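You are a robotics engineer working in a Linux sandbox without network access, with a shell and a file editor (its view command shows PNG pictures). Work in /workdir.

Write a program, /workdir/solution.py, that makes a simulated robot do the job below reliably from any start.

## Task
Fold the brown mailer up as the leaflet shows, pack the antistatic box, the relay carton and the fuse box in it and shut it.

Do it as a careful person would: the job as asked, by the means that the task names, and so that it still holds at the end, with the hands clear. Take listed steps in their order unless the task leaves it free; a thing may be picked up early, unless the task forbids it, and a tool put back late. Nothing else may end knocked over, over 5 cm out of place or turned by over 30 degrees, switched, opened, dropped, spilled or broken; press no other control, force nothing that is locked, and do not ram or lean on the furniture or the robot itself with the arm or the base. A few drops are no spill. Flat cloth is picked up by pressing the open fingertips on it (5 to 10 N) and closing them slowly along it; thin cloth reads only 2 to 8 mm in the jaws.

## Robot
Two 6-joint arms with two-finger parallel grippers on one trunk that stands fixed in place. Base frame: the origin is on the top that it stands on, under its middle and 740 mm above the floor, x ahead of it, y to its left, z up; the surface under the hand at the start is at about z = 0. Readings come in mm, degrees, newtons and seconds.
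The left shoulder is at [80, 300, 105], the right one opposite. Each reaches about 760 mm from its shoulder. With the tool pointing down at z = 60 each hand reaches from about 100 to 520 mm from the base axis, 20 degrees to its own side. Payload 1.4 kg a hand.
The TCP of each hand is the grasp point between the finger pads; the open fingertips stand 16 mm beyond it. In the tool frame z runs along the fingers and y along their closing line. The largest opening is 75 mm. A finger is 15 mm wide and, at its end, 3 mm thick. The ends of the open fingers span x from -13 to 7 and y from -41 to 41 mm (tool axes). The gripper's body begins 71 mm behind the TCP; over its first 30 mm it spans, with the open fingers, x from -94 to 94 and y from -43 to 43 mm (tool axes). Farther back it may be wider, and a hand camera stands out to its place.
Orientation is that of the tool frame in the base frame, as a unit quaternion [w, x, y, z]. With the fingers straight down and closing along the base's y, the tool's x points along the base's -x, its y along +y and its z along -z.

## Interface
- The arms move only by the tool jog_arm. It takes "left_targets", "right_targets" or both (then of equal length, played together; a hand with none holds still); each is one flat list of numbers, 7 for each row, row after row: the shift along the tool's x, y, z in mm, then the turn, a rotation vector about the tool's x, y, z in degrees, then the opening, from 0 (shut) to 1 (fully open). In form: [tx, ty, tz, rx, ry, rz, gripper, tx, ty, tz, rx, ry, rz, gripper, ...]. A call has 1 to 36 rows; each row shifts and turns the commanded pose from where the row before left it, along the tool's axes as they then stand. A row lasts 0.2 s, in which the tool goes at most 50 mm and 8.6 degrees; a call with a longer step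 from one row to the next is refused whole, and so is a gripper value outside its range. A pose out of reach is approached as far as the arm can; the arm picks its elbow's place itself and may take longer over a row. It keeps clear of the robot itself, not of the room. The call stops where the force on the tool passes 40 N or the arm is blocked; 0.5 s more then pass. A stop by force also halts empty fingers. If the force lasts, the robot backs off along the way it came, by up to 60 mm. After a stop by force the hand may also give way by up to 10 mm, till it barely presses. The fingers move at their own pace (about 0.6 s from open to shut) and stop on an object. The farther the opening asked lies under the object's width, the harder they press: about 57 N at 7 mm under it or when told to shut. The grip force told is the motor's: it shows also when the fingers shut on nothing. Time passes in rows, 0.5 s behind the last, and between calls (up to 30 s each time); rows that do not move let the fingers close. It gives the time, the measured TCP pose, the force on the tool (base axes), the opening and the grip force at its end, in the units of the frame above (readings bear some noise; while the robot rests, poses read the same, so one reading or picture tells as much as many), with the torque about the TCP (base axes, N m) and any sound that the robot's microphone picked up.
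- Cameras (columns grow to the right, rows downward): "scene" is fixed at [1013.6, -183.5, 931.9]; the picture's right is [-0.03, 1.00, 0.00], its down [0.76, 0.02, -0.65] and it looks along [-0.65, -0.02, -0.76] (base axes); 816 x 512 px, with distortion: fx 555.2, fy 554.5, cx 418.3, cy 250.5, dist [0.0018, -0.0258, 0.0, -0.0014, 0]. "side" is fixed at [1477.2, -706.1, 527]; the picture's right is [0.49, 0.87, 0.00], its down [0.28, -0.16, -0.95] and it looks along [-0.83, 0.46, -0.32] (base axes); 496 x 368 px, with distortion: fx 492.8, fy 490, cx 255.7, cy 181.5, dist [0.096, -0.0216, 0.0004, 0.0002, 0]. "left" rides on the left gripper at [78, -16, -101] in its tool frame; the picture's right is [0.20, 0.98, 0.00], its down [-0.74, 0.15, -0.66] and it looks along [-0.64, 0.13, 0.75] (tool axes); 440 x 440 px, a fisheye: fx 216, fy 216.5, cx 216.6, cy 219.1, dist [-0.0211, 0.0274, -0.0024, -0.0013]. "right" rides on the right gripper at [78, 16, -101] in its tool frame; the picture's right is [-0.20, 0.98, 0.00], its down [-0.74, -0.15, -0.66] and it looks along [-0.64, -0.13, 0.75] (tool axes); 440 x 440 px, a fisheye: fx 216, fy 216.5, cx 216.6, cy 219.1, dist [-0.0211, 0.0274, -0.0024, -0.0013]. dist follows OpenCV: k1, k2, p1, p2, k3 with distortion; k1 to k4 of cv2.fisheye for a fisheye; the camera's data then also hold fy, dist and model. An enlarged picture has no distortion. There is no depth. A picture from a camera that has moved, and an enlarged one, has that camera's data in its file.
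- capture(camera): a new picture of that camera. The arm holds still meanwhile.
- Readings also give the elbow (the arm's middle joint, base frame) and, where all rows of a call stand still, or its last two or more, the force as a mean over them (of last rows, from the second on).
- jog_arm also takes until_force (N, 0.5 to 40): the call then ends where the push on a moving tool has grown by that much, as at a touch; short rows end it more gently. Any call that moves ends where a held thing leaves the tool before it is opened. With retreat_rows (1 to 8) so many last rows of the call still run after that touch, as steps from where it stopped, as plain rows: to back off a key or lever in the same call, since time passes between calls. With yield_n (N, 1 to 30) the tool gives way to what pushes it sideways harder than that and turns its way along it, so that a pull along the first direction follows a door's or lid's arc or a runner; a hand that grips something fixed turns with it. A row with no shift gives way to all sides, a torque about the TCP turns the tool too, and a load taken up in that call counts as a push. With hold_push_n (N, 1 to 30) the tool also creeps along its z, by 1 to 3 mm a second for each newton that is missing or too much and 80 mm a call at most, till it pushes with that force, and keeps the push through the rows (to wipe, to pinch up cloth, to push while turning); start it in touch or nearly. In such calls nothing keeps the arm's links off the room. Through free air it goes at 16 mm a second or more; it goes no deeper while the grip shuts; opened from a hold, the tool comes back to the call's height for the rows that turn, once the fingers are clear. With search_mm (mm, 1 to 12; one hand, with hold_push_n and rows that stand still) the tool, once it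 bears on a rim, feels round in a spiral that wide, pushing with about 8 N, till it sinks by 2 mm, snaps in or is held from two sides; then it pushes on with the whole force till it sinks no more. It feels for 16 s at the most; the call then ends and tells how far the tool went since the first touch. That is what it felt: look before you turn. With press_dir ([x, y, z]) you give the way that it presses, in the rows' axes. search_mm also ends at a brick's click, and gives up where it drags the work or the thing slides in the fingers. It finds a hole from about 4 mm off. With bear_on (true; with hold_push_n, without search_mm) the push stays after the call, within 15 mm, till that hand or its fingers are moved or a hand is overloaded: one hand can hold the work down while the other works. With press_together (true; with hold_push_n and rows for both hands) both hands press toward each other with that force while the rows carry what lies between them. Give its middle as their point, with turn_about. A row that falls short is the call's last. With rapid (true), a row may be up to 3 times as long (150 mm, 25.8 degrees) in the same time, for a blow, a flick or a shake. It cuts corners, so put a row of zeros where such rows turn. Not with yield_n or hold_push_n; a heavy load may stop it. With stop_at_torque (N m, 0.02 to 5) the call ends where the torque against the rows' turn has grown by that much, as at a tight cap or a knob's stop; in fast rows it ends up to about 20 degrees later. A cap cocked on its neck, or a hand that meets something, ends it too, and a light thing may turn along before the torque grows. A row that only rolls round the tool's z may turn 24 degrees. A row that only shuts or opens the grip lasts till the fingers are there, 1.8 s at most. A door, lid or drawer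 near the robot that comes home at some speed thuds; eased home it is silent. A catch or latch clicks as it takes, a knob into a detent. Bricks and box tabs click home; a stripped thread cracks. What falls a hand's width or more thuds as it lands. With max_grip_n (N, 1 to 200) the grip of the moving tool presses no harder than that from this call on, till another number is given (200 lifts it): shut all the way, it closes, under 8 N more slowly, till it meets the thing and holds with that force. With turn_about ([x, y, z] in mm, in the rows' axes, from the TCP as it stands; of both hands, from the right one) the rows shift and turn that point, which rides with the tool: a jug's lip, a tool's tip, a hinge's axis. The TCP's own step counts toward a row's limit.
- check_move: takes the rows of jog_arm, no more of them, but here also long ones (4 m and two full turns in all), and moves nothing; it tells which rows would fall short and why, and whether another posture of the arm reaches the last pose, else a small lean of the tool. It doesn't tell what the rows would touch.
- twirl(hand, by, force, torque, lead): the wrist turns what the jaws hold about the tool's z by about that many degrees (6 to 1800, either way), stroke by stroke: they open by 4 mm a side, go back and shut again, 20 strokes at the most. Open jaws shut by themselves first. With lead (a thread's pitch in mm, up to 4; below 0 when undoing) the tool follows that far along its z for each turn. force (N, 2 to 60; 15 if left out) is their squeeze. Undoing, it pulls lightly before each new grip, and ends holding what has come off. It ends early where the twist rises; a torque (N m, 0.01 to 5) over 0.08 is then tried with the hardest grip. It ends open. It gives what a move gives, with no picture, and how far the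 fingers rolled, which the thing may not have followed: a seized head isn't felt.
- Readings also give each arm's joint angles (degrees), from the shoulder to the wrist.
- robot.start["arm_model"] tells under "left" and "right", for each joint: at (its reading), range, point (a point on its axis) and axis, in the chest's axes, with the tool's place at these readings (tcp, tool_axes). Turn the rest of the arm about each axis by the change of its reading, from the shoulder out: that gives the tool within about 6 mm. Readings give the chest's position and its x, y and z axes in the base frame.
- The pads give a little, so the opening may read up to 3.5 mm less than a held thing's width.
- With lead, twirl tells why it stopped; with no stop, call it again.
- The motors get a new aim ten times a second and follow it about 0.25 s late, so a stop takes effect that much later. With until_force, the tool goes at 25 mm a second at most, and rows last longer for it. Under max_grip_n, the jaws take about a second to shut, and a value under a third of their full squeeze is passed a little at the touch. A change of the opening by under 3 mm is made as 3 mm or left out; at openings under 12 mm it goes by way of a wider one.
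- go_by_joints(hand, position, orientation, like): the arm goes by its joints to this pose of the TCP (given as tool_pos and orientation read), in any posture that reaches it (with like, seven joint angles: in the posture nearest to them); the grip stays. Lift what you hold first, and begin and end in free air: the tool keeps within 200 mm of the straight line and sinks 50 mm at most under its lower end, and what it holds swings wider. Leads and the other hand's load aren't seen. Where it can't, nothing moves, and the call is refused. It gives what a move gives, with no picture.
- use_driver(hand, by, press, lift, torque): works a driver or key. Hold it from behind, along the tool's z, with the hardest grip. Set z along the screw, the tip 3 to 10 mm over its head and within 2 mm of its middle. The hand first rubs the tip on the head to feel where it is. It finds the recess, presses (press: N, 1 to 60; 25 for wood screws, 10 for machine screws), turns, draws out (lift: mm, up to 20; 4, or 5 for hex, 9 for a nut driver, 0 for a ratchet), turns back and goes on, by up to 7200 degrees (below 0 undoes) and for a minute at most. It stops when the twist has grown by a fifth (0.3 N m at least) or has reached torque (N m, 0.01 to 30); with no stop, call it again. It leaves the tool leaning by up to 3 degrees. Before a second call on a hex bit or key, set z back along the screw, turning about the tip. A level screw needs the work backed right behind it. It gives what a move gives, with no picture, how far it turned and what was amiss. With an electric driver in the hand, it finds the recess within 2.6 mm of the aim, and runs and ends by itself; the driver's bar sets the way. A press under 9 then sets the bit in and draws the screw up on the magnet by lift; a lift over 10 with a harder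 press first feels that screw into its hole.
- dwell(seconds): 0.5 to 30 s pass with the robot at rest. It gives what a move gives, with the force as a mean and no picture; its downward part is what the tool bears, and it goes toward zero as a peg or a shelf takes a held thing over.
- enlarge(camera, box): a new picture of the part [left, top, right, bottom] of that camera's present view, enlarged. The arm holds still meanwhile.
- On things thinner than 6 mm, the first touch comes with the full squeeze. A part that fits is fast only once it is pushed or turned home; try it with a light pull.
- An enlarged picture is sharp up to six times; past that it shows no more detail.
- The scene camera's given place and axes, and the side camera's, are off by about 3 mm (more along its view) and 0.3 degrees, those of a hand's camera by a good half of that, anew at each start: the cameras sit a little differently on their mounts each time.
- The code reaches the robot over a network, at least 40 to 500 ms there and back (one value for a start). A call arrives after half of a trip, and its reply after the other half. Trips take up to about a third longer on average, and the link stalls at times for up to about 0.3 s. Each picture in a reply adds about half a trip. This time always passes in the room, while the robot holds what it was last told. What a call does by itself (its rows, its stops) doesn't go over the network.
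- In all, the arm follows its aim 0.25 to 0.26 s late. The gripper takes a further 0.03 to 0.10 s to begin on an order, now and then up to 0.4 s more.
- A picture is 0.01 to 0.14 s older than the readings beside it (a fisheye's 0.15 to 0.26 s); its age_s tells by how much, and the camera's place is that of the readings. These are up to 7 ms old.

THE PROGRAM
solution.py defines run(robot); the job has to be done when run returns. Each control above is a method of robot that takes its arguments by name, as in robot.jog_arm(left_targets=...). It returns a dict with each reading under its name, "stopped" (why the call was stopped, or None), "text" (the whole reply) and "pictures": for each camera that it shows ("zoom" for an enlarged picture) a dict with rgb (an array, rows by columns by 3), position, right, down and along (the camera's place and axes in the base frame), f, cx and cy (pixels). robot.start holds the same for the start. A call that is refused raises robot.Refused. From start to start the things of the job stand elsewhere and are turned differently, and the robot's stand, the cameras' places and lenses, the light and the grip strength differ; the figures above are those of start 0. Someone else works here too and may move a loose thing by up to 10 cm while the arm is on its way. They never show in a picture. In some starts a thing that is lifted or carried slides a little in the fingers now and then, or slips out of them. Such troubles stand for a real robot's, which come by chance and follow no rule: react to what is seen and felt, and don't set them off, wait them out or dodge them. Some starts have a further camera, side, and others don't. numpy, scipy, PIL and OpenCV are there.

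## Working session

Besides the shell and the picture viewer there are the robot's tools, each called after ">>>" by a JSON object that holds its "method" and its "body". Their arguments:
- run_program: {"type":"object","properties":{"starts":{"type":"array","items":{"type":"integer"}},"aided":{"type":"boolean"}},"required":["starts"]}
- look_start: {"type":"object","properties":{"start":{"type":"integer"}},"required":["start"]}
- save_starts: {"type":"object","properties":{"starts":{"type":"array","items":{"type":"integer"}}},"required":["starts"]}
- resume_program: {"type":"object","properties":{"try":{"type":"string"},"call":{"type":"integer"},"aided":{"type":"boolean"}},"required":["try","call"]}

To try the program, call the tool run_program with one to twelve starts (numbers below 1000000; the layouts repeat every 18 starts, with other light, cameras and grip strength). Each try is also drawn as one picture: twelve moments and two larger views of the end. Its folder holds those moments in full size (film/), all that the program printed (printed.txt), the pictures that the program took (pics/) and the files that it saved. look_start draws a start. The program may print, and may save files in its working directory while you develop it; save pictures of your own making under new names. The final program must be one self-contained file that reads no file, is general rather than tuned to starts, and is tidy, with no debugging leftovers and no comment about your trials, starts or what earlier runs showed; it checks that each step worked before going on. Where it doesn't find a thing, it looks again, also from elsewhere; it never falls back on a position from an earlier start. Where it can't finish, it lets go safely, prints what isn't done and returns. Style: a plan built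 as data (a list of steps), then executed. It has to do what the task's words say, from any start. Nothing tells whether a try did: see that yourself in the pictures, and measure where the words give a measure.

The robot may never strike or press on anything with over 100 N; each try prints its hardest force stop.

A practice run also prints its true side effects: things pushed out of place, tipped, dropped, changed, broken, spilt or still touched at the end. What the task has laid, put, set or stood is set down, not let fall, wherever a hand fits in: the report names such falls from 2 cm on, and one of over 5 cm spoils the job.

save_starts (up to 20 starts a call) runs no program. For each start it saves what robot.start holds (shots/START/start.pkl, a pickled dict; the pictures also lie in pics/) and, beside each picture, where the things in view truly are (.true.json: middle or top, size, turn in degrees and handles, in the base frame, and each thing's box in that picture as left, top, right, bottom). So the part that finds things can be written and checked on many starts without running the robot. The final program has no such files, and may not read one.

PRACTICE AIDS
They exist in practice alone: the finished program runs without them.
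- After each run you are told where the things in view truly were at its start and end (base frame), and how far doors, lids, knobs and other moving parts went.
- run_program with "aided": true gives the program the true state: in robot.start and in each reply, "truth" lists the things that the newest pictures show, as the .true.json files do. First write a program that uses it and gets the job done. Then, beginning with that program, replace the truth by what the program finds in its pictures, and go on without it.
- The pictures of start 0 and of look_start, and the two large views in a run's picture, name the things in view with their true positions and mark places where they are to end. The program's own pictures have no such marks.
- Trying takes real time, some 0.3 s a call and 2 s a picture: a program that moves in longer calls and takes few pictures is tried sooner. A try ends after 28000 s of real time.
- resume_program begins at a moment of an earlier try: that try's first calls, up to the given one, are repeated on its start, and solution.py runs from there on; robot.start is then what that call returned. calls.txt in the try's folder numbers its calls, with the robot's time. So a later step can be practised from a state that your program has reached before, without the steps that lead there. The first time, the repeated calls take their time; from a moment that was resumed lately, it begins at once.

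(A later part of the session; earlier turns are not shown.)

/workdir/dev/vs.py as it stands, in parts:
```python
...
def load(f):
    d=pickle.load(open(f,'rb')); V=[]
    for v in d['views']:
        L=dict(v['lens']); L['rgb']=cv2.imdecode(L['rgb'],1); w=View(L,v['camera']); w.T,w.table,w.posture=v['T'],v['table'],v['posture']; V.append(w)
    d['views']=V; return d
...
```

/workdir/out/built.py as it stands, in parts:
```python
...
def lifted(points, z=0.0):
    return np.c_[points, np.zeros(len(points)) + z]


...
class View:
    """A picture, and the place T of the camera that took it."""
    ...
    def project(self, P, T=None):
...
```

```bash
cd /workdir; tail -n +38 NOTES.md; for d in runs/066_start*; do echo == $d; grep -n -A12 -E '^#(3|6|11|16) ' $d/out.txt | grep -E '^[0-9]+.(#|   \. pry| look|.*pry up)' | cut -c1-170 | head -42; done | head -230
```

```text
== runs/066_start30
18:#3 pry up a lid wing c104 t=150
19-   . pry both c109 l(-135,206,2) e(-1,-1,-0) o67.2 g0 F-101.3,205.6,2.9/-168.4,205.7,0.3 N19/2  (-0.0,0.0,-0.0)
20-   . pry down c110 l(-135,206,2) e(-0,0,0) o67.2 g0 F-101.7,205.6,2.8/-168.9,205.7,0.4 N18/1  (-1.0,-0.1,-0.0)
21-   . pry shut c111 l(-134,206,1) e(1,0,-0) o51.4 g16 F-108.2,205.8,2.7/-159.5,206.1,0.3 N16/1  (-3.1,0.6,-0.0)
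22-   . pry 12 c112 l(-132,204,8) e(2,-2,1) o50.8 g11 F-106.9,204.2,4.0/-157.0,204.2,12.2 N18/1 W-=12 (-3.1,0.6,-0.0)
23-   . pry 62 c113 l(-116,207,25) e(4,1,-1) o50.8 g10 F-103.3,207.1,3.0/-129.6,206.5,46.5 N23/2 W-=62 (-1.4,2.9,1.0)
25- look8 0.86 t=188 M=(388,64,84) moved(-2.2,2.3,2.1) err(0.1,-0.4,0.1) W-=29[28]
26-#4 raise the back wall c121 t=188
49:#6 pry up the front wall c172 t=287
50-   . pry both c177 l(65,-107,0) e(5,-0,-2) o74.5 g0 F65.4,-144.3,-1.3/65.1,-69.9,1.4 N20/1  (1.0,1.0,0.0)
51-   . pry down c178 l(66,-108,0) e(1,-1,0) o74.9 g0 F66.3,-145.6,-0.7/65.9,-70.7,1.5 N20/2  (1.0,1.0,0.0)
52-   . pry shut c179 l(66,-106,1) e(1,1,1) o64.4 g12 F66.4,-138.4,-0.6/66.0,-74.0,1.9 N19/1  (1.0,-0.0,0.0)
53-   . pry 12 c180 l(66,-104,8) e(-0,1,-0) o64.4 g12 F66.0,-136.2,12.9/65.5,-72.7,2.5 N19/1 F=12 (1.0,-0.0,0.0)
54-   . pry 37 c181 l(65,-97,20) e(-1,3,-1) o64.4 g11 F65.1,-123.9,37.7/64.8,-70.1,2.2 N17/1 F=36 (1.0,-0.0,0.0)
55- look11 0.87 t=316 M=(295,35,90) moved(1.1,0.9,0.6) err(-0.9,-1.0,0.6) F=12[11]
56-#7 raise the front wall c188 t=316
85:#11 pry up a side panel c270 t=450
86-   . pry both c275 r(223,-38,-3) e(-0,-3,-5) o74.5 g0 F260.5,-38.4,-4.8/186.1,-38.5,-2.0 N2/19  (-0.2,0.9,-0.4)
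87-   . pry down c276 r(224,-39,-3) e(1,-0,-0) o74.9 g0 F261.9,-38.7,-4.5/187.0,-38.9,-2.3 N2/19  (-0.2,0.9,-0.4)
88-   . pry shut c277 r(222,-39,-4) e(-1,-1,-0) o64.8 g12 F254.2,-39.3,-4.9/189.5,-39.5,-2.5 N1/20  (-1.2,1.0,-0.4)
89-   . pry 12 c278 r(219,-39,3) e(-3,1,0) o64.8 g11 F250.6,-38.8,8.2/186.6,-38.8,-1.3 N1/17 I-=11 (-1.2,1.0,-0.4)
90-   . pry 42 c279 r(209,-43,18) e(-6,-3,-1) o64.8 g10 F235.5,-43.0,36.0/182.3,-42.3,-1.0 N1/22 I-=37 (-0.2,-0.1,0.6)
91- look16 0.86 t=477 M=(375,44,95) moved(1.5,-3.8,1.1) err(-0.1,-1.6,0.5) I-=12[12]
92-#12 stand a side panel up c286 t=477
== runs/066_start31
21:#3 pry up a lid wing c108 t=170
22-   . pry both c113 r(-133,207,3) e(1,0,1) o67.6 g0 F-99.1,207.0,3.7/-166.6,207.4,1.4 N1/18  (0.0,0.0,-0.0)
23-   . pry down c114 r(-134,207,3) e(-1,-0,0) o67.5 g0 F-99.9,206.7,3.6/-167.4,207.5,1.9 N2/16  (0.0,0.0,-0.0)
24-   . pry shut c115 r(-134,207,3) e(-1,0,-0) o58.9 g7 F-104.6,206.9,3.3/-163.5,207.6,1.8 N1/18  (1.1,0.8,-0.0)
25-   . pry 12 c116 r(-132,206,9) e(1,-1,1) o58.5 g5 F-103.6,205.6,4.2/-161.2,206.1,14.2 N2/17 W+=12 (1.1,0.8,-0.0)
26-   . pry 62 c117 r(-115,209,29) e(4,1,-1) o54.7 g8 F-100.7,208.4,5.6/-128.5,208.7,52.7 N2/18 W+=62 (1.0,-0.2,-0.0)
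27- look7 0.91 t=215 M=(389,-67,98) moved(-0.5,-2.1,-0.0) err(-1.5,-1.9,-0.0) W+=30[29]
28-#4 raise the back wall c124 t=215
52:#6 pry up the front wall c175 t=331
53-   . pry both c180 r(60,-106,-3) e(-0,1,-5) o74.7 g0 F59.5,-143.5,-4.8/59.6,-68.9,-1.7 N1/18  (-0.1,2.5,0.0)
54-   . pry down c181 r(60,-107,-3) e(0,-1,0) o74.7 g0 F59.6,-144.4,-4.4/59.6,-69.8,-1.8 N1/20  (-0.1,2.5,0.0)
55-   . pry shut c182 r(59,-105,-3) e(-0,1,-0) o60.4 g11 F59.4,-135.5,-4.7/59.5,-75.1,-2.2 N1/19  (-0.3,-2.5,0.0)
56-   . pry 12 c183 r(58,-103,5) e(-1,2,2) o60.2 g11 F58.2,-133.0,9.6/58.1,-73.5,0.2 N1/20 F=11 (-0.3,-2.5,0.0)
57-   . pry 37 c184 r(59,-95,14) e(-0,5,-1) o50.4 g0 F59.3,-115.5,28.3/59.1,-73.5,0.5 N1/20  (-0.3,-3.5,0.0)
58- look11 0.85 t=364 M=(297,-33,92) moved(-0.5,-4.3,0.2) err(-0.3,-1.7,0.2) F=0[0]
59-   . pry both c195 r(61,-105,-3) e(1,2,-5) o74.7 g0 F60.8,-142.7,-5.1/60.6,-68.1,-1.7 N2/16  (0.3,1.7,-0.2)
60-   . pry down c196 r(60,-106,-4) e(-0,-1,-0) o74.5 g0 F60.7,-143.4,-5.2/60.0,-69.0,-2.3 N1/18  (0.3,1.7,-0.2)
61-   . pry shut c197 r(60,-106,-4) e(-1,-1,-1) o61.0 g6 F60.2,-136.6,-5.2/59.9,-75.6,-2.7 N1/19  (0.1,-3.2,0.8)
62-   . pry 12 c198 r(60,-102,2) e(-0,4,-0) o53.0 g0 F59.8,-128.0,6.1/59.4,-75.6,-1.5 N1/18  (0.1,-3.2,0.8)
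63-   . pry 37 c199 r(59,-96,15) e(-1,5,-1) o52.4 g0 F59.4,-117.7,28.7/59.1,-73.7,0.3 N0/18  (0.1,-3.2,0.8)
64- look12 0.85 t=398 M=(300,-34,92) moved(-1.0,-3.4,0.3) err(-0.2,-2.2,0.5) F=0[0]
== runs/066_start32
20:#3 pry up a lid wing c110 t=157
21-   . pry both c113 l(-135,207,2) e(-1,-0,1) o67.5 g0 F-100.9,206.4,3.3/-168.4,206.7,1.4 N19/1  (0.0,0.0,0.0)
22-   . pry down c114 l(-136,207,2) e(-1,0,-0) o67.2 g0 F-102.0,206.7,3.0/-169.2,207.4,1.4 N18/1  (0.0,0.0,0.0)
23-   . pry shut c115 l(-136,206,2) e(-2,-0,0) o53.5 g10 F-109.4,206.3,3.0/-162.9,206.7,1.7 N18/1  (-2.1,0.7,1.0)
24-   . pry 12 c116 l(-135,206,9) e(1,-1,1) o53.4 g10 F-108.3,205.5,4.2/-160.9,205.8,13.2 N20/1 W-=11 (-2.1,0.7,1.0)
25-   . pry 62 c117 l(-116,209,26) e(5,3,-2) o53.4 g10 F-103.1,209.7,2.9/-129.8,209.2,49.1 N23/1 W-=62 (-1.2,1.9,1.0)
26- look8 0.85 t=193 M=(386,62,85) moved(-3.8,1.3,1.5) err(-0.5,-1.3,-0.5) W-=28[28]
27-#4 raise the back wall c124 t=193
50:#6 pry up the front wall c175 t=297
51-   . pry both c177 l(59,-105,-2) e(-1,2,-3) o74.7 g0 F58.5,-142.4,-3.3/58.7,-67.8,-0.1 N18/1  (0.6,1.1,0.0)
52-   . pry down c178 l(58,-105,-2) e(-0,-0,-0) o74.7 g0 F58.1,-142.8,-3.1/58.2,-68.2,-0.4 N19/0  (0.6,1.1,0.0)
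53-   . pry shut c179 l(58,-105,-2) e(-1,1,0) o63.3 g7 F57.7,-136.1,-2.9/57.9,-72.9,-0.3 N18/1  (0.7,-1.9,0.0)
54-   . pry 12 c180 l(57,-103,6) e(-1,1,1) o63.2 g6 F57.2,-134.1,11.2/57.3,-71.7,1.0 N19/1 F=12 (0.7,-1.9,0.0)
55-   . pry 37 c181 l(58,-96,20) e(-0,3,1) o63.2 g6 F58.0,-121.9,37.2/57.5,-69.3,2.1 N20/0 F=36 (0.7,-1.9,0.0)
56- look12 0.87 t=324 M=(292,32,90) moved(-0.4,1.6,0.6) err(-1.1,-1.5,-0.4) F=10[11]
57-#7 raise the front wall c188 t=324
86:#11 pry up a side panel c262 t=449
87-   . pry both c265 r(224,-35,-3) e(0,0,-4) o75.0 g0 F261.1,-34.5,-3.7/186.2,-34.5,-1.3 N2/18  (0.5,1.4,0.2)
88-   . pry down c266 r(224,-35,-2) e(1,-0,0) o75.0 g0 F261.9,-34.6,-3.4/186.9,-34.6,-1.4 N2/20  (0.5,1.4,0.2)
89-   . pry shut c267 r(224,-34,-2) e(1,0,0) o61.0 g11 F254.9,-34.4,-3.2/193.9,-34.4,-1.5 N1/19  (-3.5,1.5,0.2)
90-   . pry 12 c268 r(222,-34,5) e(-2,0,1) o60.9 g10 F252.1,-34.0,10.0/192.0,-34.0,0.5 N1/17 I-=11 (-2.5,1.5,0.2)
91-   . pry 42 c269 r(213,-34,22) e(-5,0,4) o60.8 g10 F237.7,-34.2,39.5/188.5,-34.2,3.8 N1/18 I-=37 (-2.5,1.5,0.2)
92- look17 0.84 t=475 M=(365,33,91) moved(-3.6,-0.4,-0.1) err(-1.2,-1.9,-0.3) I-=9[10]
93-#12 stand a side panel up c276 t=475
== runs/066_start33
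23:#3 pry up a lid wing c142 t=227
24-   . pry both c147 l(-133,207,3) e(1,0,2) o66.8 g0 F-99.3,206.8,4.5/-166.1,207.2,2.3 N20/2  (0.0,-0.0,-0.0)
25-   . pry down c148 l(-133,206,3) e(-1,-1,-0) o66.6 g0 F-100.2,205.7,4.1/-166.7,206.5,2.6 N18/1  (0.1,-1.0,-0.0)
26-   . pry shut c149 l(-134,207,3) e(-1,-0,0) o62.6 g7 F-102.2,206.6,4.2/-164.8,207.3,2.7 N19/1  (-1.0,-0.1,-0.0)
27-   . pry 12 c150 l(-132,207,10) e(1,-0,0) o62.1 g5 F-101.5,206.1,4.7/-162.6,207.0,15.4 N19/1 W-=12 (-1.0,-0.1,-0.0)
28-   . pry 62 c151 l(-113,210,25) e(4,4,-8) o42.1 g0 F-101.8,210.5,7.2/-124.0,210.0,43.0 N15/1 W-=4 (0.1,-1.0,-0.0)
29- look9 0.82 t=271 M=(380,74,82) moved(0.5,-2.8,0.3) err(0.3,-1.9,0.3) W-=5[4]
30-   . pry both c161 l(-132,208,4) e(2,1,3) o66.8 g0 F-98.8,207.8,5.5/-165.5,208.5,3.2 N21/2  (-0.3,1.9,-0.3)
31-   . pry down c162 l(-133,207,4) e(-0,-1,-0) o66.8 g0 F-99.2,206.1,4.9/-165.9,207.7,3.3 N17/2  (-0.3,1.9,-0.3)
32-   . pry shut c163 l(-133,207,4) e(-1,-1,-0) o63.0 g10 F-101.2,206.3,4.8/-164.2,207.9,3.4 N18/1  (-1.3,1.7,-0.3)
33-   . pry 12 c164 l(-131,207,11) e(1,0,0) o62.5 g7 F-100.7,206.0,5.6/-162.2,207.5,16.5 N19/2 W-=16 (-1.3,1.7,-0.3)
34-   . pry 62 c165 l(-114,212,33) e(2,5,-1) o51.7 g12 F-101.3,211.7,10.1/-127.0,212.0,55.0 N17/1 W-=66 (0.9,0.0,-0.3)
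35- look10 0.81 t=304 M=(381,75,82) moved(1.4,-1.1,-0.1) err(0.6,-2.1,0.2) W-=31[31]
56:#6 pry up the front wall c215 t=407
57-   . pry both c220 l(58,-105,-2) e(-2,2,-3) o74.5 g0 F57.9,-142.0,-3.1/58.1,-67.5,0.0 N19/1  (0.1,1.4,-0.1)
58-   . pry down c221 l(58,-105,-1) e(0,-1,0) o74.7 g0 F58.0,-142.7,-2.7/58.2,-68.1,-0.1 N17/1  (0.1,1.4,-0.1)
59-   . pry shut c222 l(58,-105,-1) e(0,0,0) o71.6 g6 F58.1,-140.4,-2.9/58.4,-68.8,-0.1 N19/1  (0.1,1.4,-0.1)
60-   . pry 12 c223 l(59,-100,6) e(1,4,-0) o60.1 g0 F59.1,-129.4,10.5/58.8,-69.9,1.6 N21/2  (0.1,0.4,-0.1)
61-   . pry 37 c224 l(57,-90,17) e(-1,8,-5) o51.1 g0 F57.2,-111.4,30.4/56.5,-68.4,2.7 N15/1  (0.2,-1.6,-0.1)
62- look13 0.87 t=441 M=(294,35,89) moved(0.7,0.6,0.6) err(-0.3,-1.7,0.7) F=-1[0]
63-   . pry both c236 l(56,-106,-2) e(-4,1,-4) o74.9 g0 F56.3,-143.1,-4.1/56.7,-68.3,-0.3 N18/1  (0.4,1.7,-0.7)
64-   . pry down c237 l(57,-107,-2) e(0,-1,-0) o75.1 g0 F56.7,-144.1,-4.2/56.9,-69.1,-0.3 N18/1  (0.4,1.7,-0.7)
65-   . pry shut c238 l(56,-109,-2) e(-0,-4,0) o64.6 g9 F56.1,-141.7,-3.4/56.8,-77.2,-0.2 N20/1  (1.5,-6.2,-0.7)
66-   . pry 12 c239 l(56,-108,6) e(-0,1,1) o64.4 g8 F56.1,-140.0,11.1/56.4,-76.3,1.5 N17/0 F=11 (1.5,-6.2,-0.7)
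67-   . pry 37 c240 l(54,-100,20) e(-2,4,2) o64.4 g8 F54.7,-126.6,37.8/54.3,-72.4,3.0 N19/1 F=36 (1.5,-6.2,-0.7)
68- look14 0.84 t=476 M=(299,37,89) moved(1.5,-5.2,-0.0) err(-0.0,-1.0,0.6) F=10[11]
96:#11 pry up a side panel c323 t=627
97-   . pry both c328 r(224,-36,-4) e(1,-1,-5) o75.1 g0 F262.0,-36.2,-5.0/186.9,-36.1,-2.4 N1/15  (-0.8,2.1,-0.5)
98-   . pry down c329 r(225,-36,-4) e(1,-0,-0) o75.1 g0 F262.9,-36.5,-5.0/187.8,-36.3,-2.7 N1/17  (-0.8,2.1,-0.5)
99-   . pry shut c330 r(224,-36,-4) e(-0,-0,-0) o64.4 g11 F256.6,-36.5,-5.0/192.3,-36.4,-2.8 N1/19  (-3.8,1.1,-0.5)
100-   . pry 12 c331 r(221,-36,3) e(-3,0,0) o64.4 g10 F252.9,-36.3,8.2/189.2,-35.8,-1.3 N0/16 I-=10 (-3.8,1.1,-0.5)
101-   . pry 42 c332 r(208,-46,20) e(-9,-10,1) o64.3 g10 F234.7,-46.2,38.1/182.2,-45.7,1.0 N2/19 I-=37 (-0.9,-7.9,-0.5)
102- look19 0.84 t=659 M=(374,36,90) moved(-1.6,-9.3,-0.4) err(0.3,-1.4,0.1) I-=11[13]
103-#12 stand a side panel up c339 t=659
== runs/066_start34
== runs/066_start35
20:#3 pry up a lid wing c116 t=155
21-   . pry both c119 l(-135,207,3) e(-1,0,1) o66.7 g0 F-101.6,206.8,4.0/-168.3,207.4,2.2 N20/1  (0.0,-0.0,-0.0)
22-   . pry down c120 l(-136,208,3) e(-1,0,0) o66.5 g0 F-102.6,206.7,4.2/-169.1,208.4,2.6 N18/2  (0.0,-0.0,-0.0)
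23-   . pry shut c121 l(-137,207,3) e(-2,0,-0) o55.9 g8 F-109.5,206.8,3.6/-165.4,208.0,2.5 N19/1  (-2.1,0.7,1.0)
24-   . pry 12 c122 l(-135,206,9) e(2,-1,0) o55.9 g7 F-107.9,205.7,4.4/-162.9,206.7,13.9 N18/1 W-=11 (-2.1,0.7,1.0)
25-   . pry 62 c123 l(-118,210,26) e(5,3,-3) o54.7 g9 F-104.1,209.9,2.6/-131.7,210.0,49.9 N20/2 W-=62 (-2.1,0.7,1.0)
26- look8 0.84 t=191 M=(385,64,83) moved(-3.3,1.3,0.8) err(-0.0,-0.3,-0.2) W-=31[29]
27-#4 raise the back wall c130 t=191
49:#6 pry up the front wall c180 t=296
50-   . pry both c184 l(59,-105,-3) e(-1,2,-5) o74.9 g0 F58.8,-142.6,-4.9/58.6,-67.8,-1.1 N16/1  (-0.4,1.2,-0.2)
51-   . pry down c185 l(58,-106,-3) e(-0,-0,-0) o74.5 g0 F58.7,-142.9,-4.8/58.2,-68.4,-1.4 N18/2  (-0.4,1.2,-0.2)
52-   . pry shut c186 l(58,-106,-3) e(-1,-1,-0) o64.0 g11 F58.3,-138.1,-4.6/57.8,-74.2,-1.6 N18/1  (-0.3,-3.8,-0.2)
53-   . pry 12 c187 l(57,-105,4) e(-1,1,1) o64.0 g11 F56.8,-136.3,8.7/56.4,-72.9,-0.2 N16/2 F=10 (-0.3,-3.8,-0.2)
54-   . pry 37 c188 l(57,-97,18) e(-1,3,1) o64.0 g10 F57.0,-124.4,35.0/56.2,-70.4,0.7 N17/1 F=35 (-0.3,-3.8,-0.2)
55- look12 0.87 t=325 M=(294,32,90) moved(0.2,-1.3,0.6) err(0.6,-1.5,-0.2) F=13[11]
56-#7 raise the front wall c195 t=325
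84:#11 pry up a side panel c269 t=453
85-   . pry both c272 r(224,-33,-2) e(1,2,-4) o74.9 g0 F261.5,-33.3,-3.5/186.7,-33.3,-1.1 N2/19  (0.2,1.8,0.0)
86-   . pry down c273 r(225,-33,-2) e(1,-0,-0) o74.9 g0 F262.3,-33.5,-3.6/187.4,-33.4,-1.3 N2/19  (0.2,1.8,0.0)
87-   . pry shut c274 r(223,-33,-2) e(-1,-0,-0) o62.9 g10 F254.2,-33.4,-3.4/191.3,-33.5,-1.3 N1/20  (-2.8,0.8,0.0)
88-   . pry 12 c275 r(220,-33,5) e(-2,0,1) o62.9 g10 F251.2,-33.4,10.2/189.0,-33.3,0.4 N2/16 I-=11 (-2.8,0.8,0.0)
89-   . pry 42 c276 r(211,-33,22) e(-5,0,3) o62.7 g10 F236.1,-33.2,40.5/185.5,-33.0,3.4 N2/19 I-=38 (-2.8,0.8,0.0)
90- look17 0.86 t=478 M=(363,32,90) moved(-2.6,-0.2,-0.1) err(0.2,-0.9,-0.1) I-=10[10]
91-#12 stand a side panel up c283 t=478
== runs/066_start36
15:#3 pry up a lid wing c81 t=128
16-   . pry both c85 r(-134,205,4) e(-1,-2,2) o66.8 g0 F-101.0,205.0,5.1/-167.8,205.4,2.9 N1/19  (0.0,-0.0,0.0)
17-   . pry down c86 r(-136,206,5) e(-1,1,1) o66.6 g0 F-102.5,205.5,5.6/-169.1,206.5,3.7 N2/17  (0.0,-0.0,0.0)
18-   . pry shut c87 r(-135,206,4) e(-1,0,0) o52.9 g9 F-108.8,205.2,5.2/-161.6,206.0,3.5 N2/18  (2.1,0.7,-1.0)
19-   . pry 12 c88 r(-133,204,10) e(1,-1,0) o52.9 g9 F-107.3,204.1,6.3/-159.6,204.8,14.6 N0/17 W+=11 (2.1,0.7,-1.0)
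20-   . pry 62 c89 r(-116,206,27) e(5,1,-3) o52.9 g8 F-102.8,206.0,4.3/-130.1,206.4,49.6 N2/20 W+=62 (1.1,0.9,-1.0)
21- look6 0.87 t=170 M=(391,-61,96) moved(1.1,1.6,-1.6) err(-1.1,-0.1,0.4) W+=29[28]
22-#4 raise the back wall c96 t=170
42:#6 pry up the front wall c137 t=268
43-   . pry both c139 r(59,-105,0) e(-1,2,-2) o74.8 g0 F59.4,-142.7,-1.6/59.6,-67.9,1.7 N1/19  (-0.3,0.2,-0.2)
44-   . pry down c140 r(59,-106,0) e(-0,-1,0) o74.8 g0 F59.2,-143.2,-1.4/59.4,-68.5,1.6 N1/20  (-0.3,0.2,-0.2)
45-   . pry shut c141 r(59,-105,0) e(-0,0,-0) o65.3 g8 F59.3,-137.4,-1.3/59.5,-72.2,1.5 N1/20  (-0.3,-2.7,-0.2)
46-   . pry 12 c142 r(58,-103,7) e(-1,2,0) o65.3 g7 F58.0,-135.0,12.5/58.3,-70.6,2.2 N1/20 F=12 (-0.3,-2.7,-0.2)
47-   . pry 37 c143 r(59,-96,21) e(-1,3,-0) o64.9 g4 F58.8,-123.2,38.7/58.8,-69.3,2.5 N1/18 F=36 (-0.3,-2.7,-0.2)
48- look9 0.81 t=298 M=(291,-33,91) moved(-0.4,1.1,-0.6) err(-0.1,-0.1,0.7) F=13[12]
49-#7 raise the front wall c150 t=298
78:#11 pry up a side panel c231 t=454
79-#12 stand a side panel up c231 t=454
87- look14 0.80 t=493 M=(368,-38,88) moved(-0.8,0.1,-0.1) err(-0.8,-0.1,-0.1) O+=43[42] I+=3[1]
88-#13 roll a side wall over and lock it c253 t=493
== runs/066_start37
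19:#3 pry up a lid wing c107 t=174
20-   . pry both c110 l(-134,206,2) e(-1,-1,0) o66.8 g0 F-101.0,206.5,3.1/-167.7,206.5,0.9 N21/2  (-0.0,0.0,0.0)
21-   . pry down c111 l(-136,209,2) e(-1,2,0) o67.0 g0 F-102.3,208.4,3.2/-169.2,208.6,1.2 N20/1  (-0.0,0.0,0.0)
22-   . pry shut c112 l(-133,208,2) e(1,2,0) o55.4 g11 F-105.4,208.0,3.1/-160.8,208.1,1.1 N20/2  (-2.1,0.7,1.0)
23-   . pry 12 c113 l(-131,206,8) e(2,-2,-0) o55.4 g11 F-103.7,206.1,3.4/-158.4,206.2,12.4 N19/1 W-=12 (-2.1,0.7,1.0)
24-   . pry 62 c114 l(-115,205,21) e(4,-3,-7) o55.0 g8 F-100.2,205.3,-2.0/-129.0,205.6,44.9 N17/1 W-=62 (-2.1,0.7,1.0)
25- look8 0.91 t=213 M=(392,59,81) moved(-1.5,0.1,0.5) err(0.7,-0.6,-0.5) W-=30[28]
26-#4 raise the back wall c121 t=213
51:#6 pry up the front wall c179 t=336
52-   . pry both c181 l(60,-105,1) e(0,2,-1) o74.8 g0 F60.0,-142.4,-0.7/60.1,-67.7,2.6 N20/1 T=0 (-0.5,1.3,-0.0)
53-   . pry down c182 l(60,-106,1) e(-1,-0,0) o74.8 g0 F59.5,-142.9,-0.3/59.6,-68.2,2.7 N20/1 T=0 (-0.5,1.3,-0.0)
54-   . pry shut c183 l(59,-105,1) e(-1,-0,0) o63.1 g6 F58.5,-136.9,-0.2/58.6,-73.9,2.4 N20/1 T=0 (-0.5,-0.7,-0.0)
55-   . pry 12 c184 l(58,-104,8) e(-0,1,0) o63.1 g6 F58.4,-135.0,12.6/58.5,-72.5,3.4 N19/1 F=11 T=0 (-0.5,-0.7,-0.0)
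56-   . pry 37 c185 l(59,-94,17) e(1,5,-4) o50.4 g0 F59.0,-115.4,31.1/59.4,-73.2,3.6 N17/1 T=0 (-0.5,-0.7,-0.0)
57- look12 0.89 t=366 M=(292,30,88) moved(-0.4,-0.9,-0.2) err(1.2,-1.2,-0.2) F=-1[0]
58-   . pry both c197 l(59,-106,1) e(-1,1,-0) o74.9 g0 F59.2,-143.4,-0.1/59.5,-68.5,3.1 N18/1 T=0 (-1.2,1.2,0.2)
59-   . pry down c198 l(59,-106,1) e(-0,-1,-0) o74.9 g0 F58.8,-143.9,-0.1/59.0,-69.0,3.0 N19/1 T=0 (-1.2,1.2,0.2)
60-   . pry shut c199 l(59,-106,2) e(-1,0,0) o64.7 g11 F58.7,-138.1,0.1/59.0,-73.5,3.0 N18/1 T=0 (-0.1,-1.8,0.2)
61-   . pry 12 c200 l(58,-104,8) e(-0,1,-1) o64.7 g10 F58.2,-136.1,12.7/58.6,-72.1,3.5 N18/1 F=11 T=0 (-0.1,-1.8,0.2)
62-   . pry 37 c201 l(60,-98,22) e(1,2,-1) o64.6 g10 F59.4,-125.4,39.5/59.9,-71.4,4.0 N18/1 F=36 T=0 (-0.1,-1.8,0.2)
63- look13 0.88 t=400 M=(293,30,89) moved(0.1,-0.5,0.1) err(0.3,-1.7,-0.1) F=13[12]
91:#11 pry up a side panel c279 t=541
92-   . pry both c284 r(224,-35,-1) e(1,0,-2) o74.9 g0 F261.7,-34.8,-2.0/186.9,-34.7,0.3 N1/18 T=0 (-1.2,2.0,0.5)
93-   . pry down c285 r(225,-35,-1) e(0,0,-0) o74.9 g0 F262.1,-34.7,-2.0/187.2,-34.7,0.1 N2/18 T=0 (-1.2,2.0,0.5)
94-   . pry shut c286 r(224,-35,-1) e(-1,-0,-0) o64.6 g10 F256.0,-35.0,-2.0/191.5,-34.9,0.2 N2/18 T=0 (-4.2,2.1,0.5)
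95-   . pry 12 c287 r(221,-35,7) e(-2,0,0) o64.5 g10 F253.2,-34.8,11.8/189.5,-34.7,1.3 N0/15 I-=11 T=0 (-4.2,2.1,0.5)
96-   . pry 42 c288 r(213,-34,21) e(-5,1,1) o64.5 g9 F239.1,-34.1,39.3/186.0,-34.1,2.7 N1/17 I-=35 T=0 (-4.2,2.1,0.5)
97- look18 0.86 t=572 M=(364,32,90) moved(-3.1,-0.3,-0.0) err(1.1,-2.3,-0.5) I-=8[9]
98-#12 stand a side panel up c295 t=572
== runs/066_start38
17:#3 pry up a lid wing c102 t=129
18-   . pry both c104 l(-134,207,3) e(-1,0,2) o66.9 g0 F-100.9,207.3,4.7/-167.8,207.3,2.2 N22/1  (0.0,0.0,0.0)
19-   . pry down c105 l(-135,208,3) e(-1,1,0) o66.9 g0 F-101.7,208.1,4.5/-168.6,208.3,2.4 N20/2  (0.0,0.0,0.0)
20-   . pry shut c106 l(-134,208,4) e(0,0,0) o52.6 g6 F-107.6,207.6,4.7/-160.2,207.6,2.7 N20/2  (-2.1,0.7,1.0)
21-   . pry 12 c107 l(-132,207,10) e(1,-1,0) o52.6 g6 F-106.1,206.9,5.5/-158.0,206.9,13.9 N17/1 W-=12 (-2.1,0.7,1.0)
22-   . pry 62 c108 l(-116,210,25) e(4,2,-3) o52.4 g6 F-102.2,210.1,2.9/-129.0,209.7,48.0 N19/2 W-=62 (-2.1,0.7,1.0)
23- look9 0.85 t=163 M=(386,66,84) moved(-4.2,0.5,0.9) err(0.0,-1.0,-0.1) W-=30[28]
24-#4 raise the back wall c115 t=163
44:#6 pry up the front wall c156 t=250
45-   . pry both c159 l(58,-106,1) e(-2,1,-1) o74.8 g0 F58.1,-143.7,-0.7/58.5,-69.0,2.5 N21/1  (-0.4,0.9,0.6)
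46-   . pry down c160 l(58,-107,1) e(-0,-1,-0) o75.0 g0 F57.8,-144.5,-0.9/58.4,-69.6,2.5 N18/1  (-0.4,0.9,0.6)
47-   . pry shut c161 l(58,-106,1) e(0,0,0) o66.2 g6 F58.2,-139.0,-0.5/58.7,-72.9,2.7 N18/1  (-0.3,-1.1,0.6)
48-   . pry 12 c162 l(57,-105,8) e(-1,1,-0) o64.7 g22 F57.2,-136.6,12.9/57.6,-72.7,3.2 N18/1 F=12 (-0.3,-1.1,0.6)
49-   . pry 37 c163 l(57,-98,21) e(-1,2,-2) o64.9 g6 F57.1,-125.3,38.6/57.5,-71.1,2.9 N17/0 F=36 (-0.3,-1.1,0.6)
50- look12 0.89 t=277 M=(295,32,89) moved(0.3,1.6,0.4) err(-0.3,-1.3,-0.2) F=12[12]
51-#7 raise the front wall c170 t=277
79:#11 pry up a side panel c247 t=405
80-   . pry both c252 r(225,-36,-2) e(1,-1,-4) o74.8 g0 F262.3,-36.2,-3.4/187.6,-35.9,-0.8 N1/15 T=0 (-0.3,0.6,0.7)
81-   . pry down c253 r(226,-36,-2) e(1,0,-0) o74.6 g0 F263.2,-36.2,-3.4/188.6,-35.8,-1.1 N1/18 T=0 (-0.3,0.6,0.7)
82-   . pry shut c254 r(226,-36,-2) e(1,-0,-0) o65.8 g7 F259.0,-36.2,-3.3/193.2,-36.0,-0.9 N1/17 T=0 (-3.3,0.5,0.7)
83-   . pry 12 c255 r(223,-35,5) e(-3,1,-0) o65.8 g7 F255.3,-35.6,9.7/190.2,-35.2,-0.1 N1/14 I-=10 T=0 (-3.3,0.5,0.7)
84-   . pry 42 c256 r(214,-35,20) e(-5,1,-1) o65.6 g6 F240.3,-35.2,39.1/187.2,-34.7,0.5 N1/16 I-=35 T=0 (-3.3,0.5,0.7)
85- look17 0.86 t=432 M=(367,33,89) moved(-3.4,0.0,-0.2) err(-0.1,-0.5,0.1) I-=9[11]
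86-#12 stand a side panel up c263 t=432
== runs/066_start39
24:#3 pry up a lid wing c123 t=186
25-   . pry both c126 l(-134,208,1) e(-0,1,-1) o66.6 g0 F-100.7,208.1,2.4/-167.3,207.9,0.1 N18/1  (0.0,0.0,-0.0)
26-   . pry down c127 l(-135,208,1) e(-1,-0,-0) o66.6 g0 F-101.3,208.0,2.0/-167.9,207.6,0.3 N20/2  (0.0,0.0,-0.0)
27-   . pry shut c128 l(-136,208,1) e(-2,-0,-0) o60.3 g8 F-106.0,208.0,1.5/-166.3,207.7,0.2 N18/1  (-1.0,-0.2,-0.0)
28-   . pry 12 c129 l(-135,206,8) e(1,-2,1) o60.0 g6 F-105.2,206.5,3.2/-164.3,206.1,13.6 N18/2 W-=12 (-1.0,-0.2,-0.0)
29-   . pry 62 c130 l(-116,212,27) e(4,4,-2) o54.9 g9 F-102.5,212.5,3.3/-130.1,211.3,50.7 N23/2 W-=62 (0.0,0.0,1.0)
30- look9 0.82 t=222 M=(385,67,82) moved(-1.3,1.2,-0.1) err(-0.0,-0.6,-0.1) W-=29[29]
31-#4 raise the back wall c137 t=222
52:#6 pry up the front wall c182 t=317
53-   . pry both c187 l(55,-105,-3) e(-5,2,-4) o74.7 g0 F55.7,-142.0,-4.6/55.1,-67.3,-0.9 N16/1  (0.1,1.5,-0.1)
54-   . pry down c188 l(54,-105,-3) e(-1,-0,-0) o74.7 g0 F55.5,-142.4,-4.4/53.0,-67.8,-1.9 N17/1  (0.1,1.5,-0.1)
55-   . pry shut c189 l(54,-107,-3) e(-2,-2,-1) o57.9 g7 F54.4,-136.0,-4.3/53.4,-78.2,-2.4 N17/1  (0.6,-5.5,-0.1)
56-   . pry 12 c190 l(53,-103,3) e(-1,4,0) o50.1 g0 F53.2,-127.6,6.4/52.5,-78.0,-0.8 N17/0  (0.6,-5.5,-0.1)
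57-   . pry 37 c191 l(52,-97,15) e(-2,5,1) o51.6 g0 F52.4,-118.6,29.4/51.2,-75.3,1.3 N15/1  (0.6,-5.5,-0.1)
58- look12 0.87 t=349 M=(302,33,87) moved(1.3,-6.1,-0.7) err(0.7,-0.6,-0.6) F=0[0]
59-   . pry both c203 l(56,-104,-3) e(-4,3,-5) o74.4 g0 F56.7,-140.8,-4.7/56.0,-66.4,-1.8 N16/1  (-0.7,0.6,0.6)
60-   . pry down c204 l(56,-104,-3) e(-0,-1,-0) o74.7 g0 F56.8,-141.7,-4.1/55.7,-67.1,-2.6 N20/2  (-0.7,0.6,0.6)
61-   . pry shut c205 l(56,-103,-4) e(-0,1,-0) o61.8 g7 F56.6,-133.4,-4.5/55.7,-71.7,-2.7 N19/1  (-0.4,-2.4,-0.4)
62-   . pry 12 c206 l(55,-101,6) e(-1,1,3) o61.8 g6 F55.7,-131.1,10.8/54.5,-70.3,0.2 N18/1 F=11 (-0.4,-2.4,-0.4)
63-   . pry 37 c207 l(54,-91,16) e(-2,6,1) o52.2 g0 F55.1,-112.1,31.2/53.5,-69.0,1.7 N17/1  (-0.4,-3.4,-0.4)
```

```bash
cd /workdir; cat runs/066_start34/out.txt | cut -c1-200; head -24 runs/066_start33/out.txt | cut -c1-200; ls runs/066_start34 runs/066_start34/pics | head -60; cat dev/gt.py; ls shots | wc -l
```

```text
 calib 11 sightings le ri sc le ri sc le ri sc sc si  rms 0.32 L [-0.   0.   0.2 -0.9 -0.9 -2.4] R [-0.2 -0.4  0.4 -0.1 -0.4  2.6] M-true (1.3,-3.6,-0.1)
  spot antis left 11 86,96,9,172,0 (4.1,-2.3,0.4)
  spot relay left 11 379,-155,9,18,0 (-1.0,3.5,-0.9)
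  spot fuse  left 11 441,-42,9,98,0 (2.9,1.7,-0.6)
#0 set the things aside c15 t=12
  spot relay right 1 379,-155,9,18,0 (-0.2,-2.3,-0.4)
  spot antis right 1 86,96,9,172,0 (-7.1,1.7,0.3)
set the things aside: there is no free place on the table
set the things aside: there is no free place on the table
set the things aside: there is no free place on the table
set the things aside: there is no free place on the table
set the things aside: there is no free place on the table
set the things aside: there is no free place on the table
set the things aside: there is no free place on the table
FAILED set the things aside
 calib 11 sightings le ri sc le ri sc le ri sc sc si  rms 0.59 L [ 0.7  0.7 -0.1  2.1 -2.2  3.5] R [-1.5  0.6  0.8  3.4 -0.7 -2.3] M-true (-6.8,3.6,-0.3)
  spot antis left 11 331,-174,9,116,0 (1.7,-3.1,-0.5)
  spot relay left 11 134,-42,9,-96,0 (3.5,-2.1,-0.0)
  spot fuse  False False
  spot fuse  right 3 219,-155,9,1,0 (1.8,0.7,-8.7)
#0 set the things aside c19 t=32
  spot antis False 326,-178,115
  spot antis right 3 331,-174,9,116,0 (1.8,-3.1,-0.4)
set the things aside: the antistatic box is not in the fingers
  spot antis right 1 352,-167,9,116,0 (1.0,5.7,2.1)
  spot relay right 1 134,-42,9,-96,0 (6.5,0.4,-0.3)
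  spot fuse  False 214,-160,-8
  spot fuse  right 3 219,-155,9,1,0 (1.9,0.7,-8.6)
#1 slide the blank in front of the robot c99 t=164
   . slide [150  15   3] [-150   15    3] [  7.9 -10.    0. ] [3.2 2.3 0. ] z [np.float64(2.0), np.float64(1.0)] c102 N10/7  (-146.1,-124.5,-1.0)
   . slide [150  15   3] [-150   15    3] [ 3.  -3.3  0. ] [1.2 7.1 0. ] z [np.float64(1.0), np.float64(1.0)] c103 N10/7  (-151.6,-128.3,-1.0)
   . slide [150  15   3] [-150   15    3] [ 2. -2.  0.] [1.6 5.7 0. ] z [np.float64(1.0), np.float64(0.0)] c104 N12/9  (-151.5,-129.3,-1.0)
 look6 0.82 t=186 M=(384,81,80) moved(10.3,1.9,-1.6) err(-0.7,-0.6,-0.3)
   . slide [150  15   3] [-150   15    3] [0.6 0.5 0. ] [1.2 0.1 0. ] z [np.float64(3.0), np.float64(3.0)] c114 N7/7  (-12.8,-3.6,1.3)
 look7 0.80 t=201 M=(387,68,82) moved(2.3,0.9,-0.3) err(0.1,-1.9,-0.0)
#2 measure it there c120 t=201
 calib 28 sightings le ri sc le ri sc le ri sc sc si le ri sc le ri sc le ri sc le ri sc le ri sc sc si  rms 0.55 L [-0.5  0.3  0.7  2.8 -1.5  1.7] R [-0.3  0.7  0.5  3.2 -1.  -1.6] M-true (-2.9,13.7,
#3 pry up a lid wing c142 t=227
   . pry both c147 l(-133,207,3) e(1,0,2) o66.8 g0 F-99.3,206.8,4.5/-166.1,207.2,2.3 N20/2  (0.0,-0.0,-0.0)
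runs/066_start34:
calls.txt
film
film.png
look01.pkl
look02.pkl
look03.pkl
out.txt
pics
printed.txt
solution.py
step00.pkl

runs/066_start34/pics:
000_left.json
000_left.png
000_right.json
000_right.png
000_scene.json
000_scene.png
000_side.json
000_side.png
001_scene.json
001_scene.png
003_left.json
003_left.png
004_right.json
004_right.png
005_scene.json
005_scene.png
007_left.json
007_left.png
008_right.json
008_right.png
009_scene.json
009_scene.png
011_left.json
011_left.png
012_right.json
012_right.png
013_scene.json
013_scene.png
014_zoom.json
014_zoom.png
015_zoom.json
015_zoom.png
018_right.json
018_right.png
043_right.json
043_right.png
import json,glob,pickle,numpy as np
ITEM={'antistatic box':'pink','relay carton':'blue','fuse box':'yellow'}
def truth(s):
    o={}
    for f in glob.glob(f'/workdir/shots/{s}/pics/*.true.json'):
        t=json.load(open(f)); t=t['things'] if isinstance(t,dict) else t
        for x in t:
            if x['name']=='brown mailer' or x['name'] in ITEM: o[x['name']]=(*x['centre'],x['yaw'])
    return o
def start(s): return pickle.load(open(f'/workdir/shots/{s}/start.pkl','rb'))
18
```

```bash
cd /workdir; export OMP_NUM_THREADS=1 OPENBLAS_NUM_THREADS=1; cat > dev/t50.py <<'E'
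import sys,pickle; sys.path[:0]=['/workdir/dev','/workdir/src']
from tap import *
ims=[]
for d in sys.argv[1:]:
    L=pickle.load(open(f'/workdir/runs/{d}/look01.pkl','rb')); j=pickle.load(open(f'/workdir/runs/{d}/step00.pkl','rb'))
    print(d,j.table.round().tolist())
    v=[v for v in L['views'] if v['camera']=='scene'][0]; lens=dict(v['lens']); lens['rgb']=cv2.imdecode(lens['rgb'],1)
    V=View(lens,'scene'); V.T=v['T']; im=lens['rgb'][...,::-1].copy()
    pts=np.vstack([np.linspace(a,b,20) for a,b in zip(j.table,np.roll(j.table,-1,0))])
    cv2.polylines(im,[V.project(lifted(pts)).astype(np.int32)],True,(0,0,255),1); ims.append(cv2.resize(im,(700,440)))
cv2.imwrite('/workdir/out/m1.png',np.hstack(ims))
E
python3 dev/t50.py 066_start34 066_start33
```

```text
066_start34 [[-224.0, -248.0], [500.0, -248.0], [500.0, 880.0], [-224.0, 880.0]]
066_start33 [[-289.0, -332.0], [440.0, -336.0], [446.0, 873.0], [-283.0, 876.0]]
```

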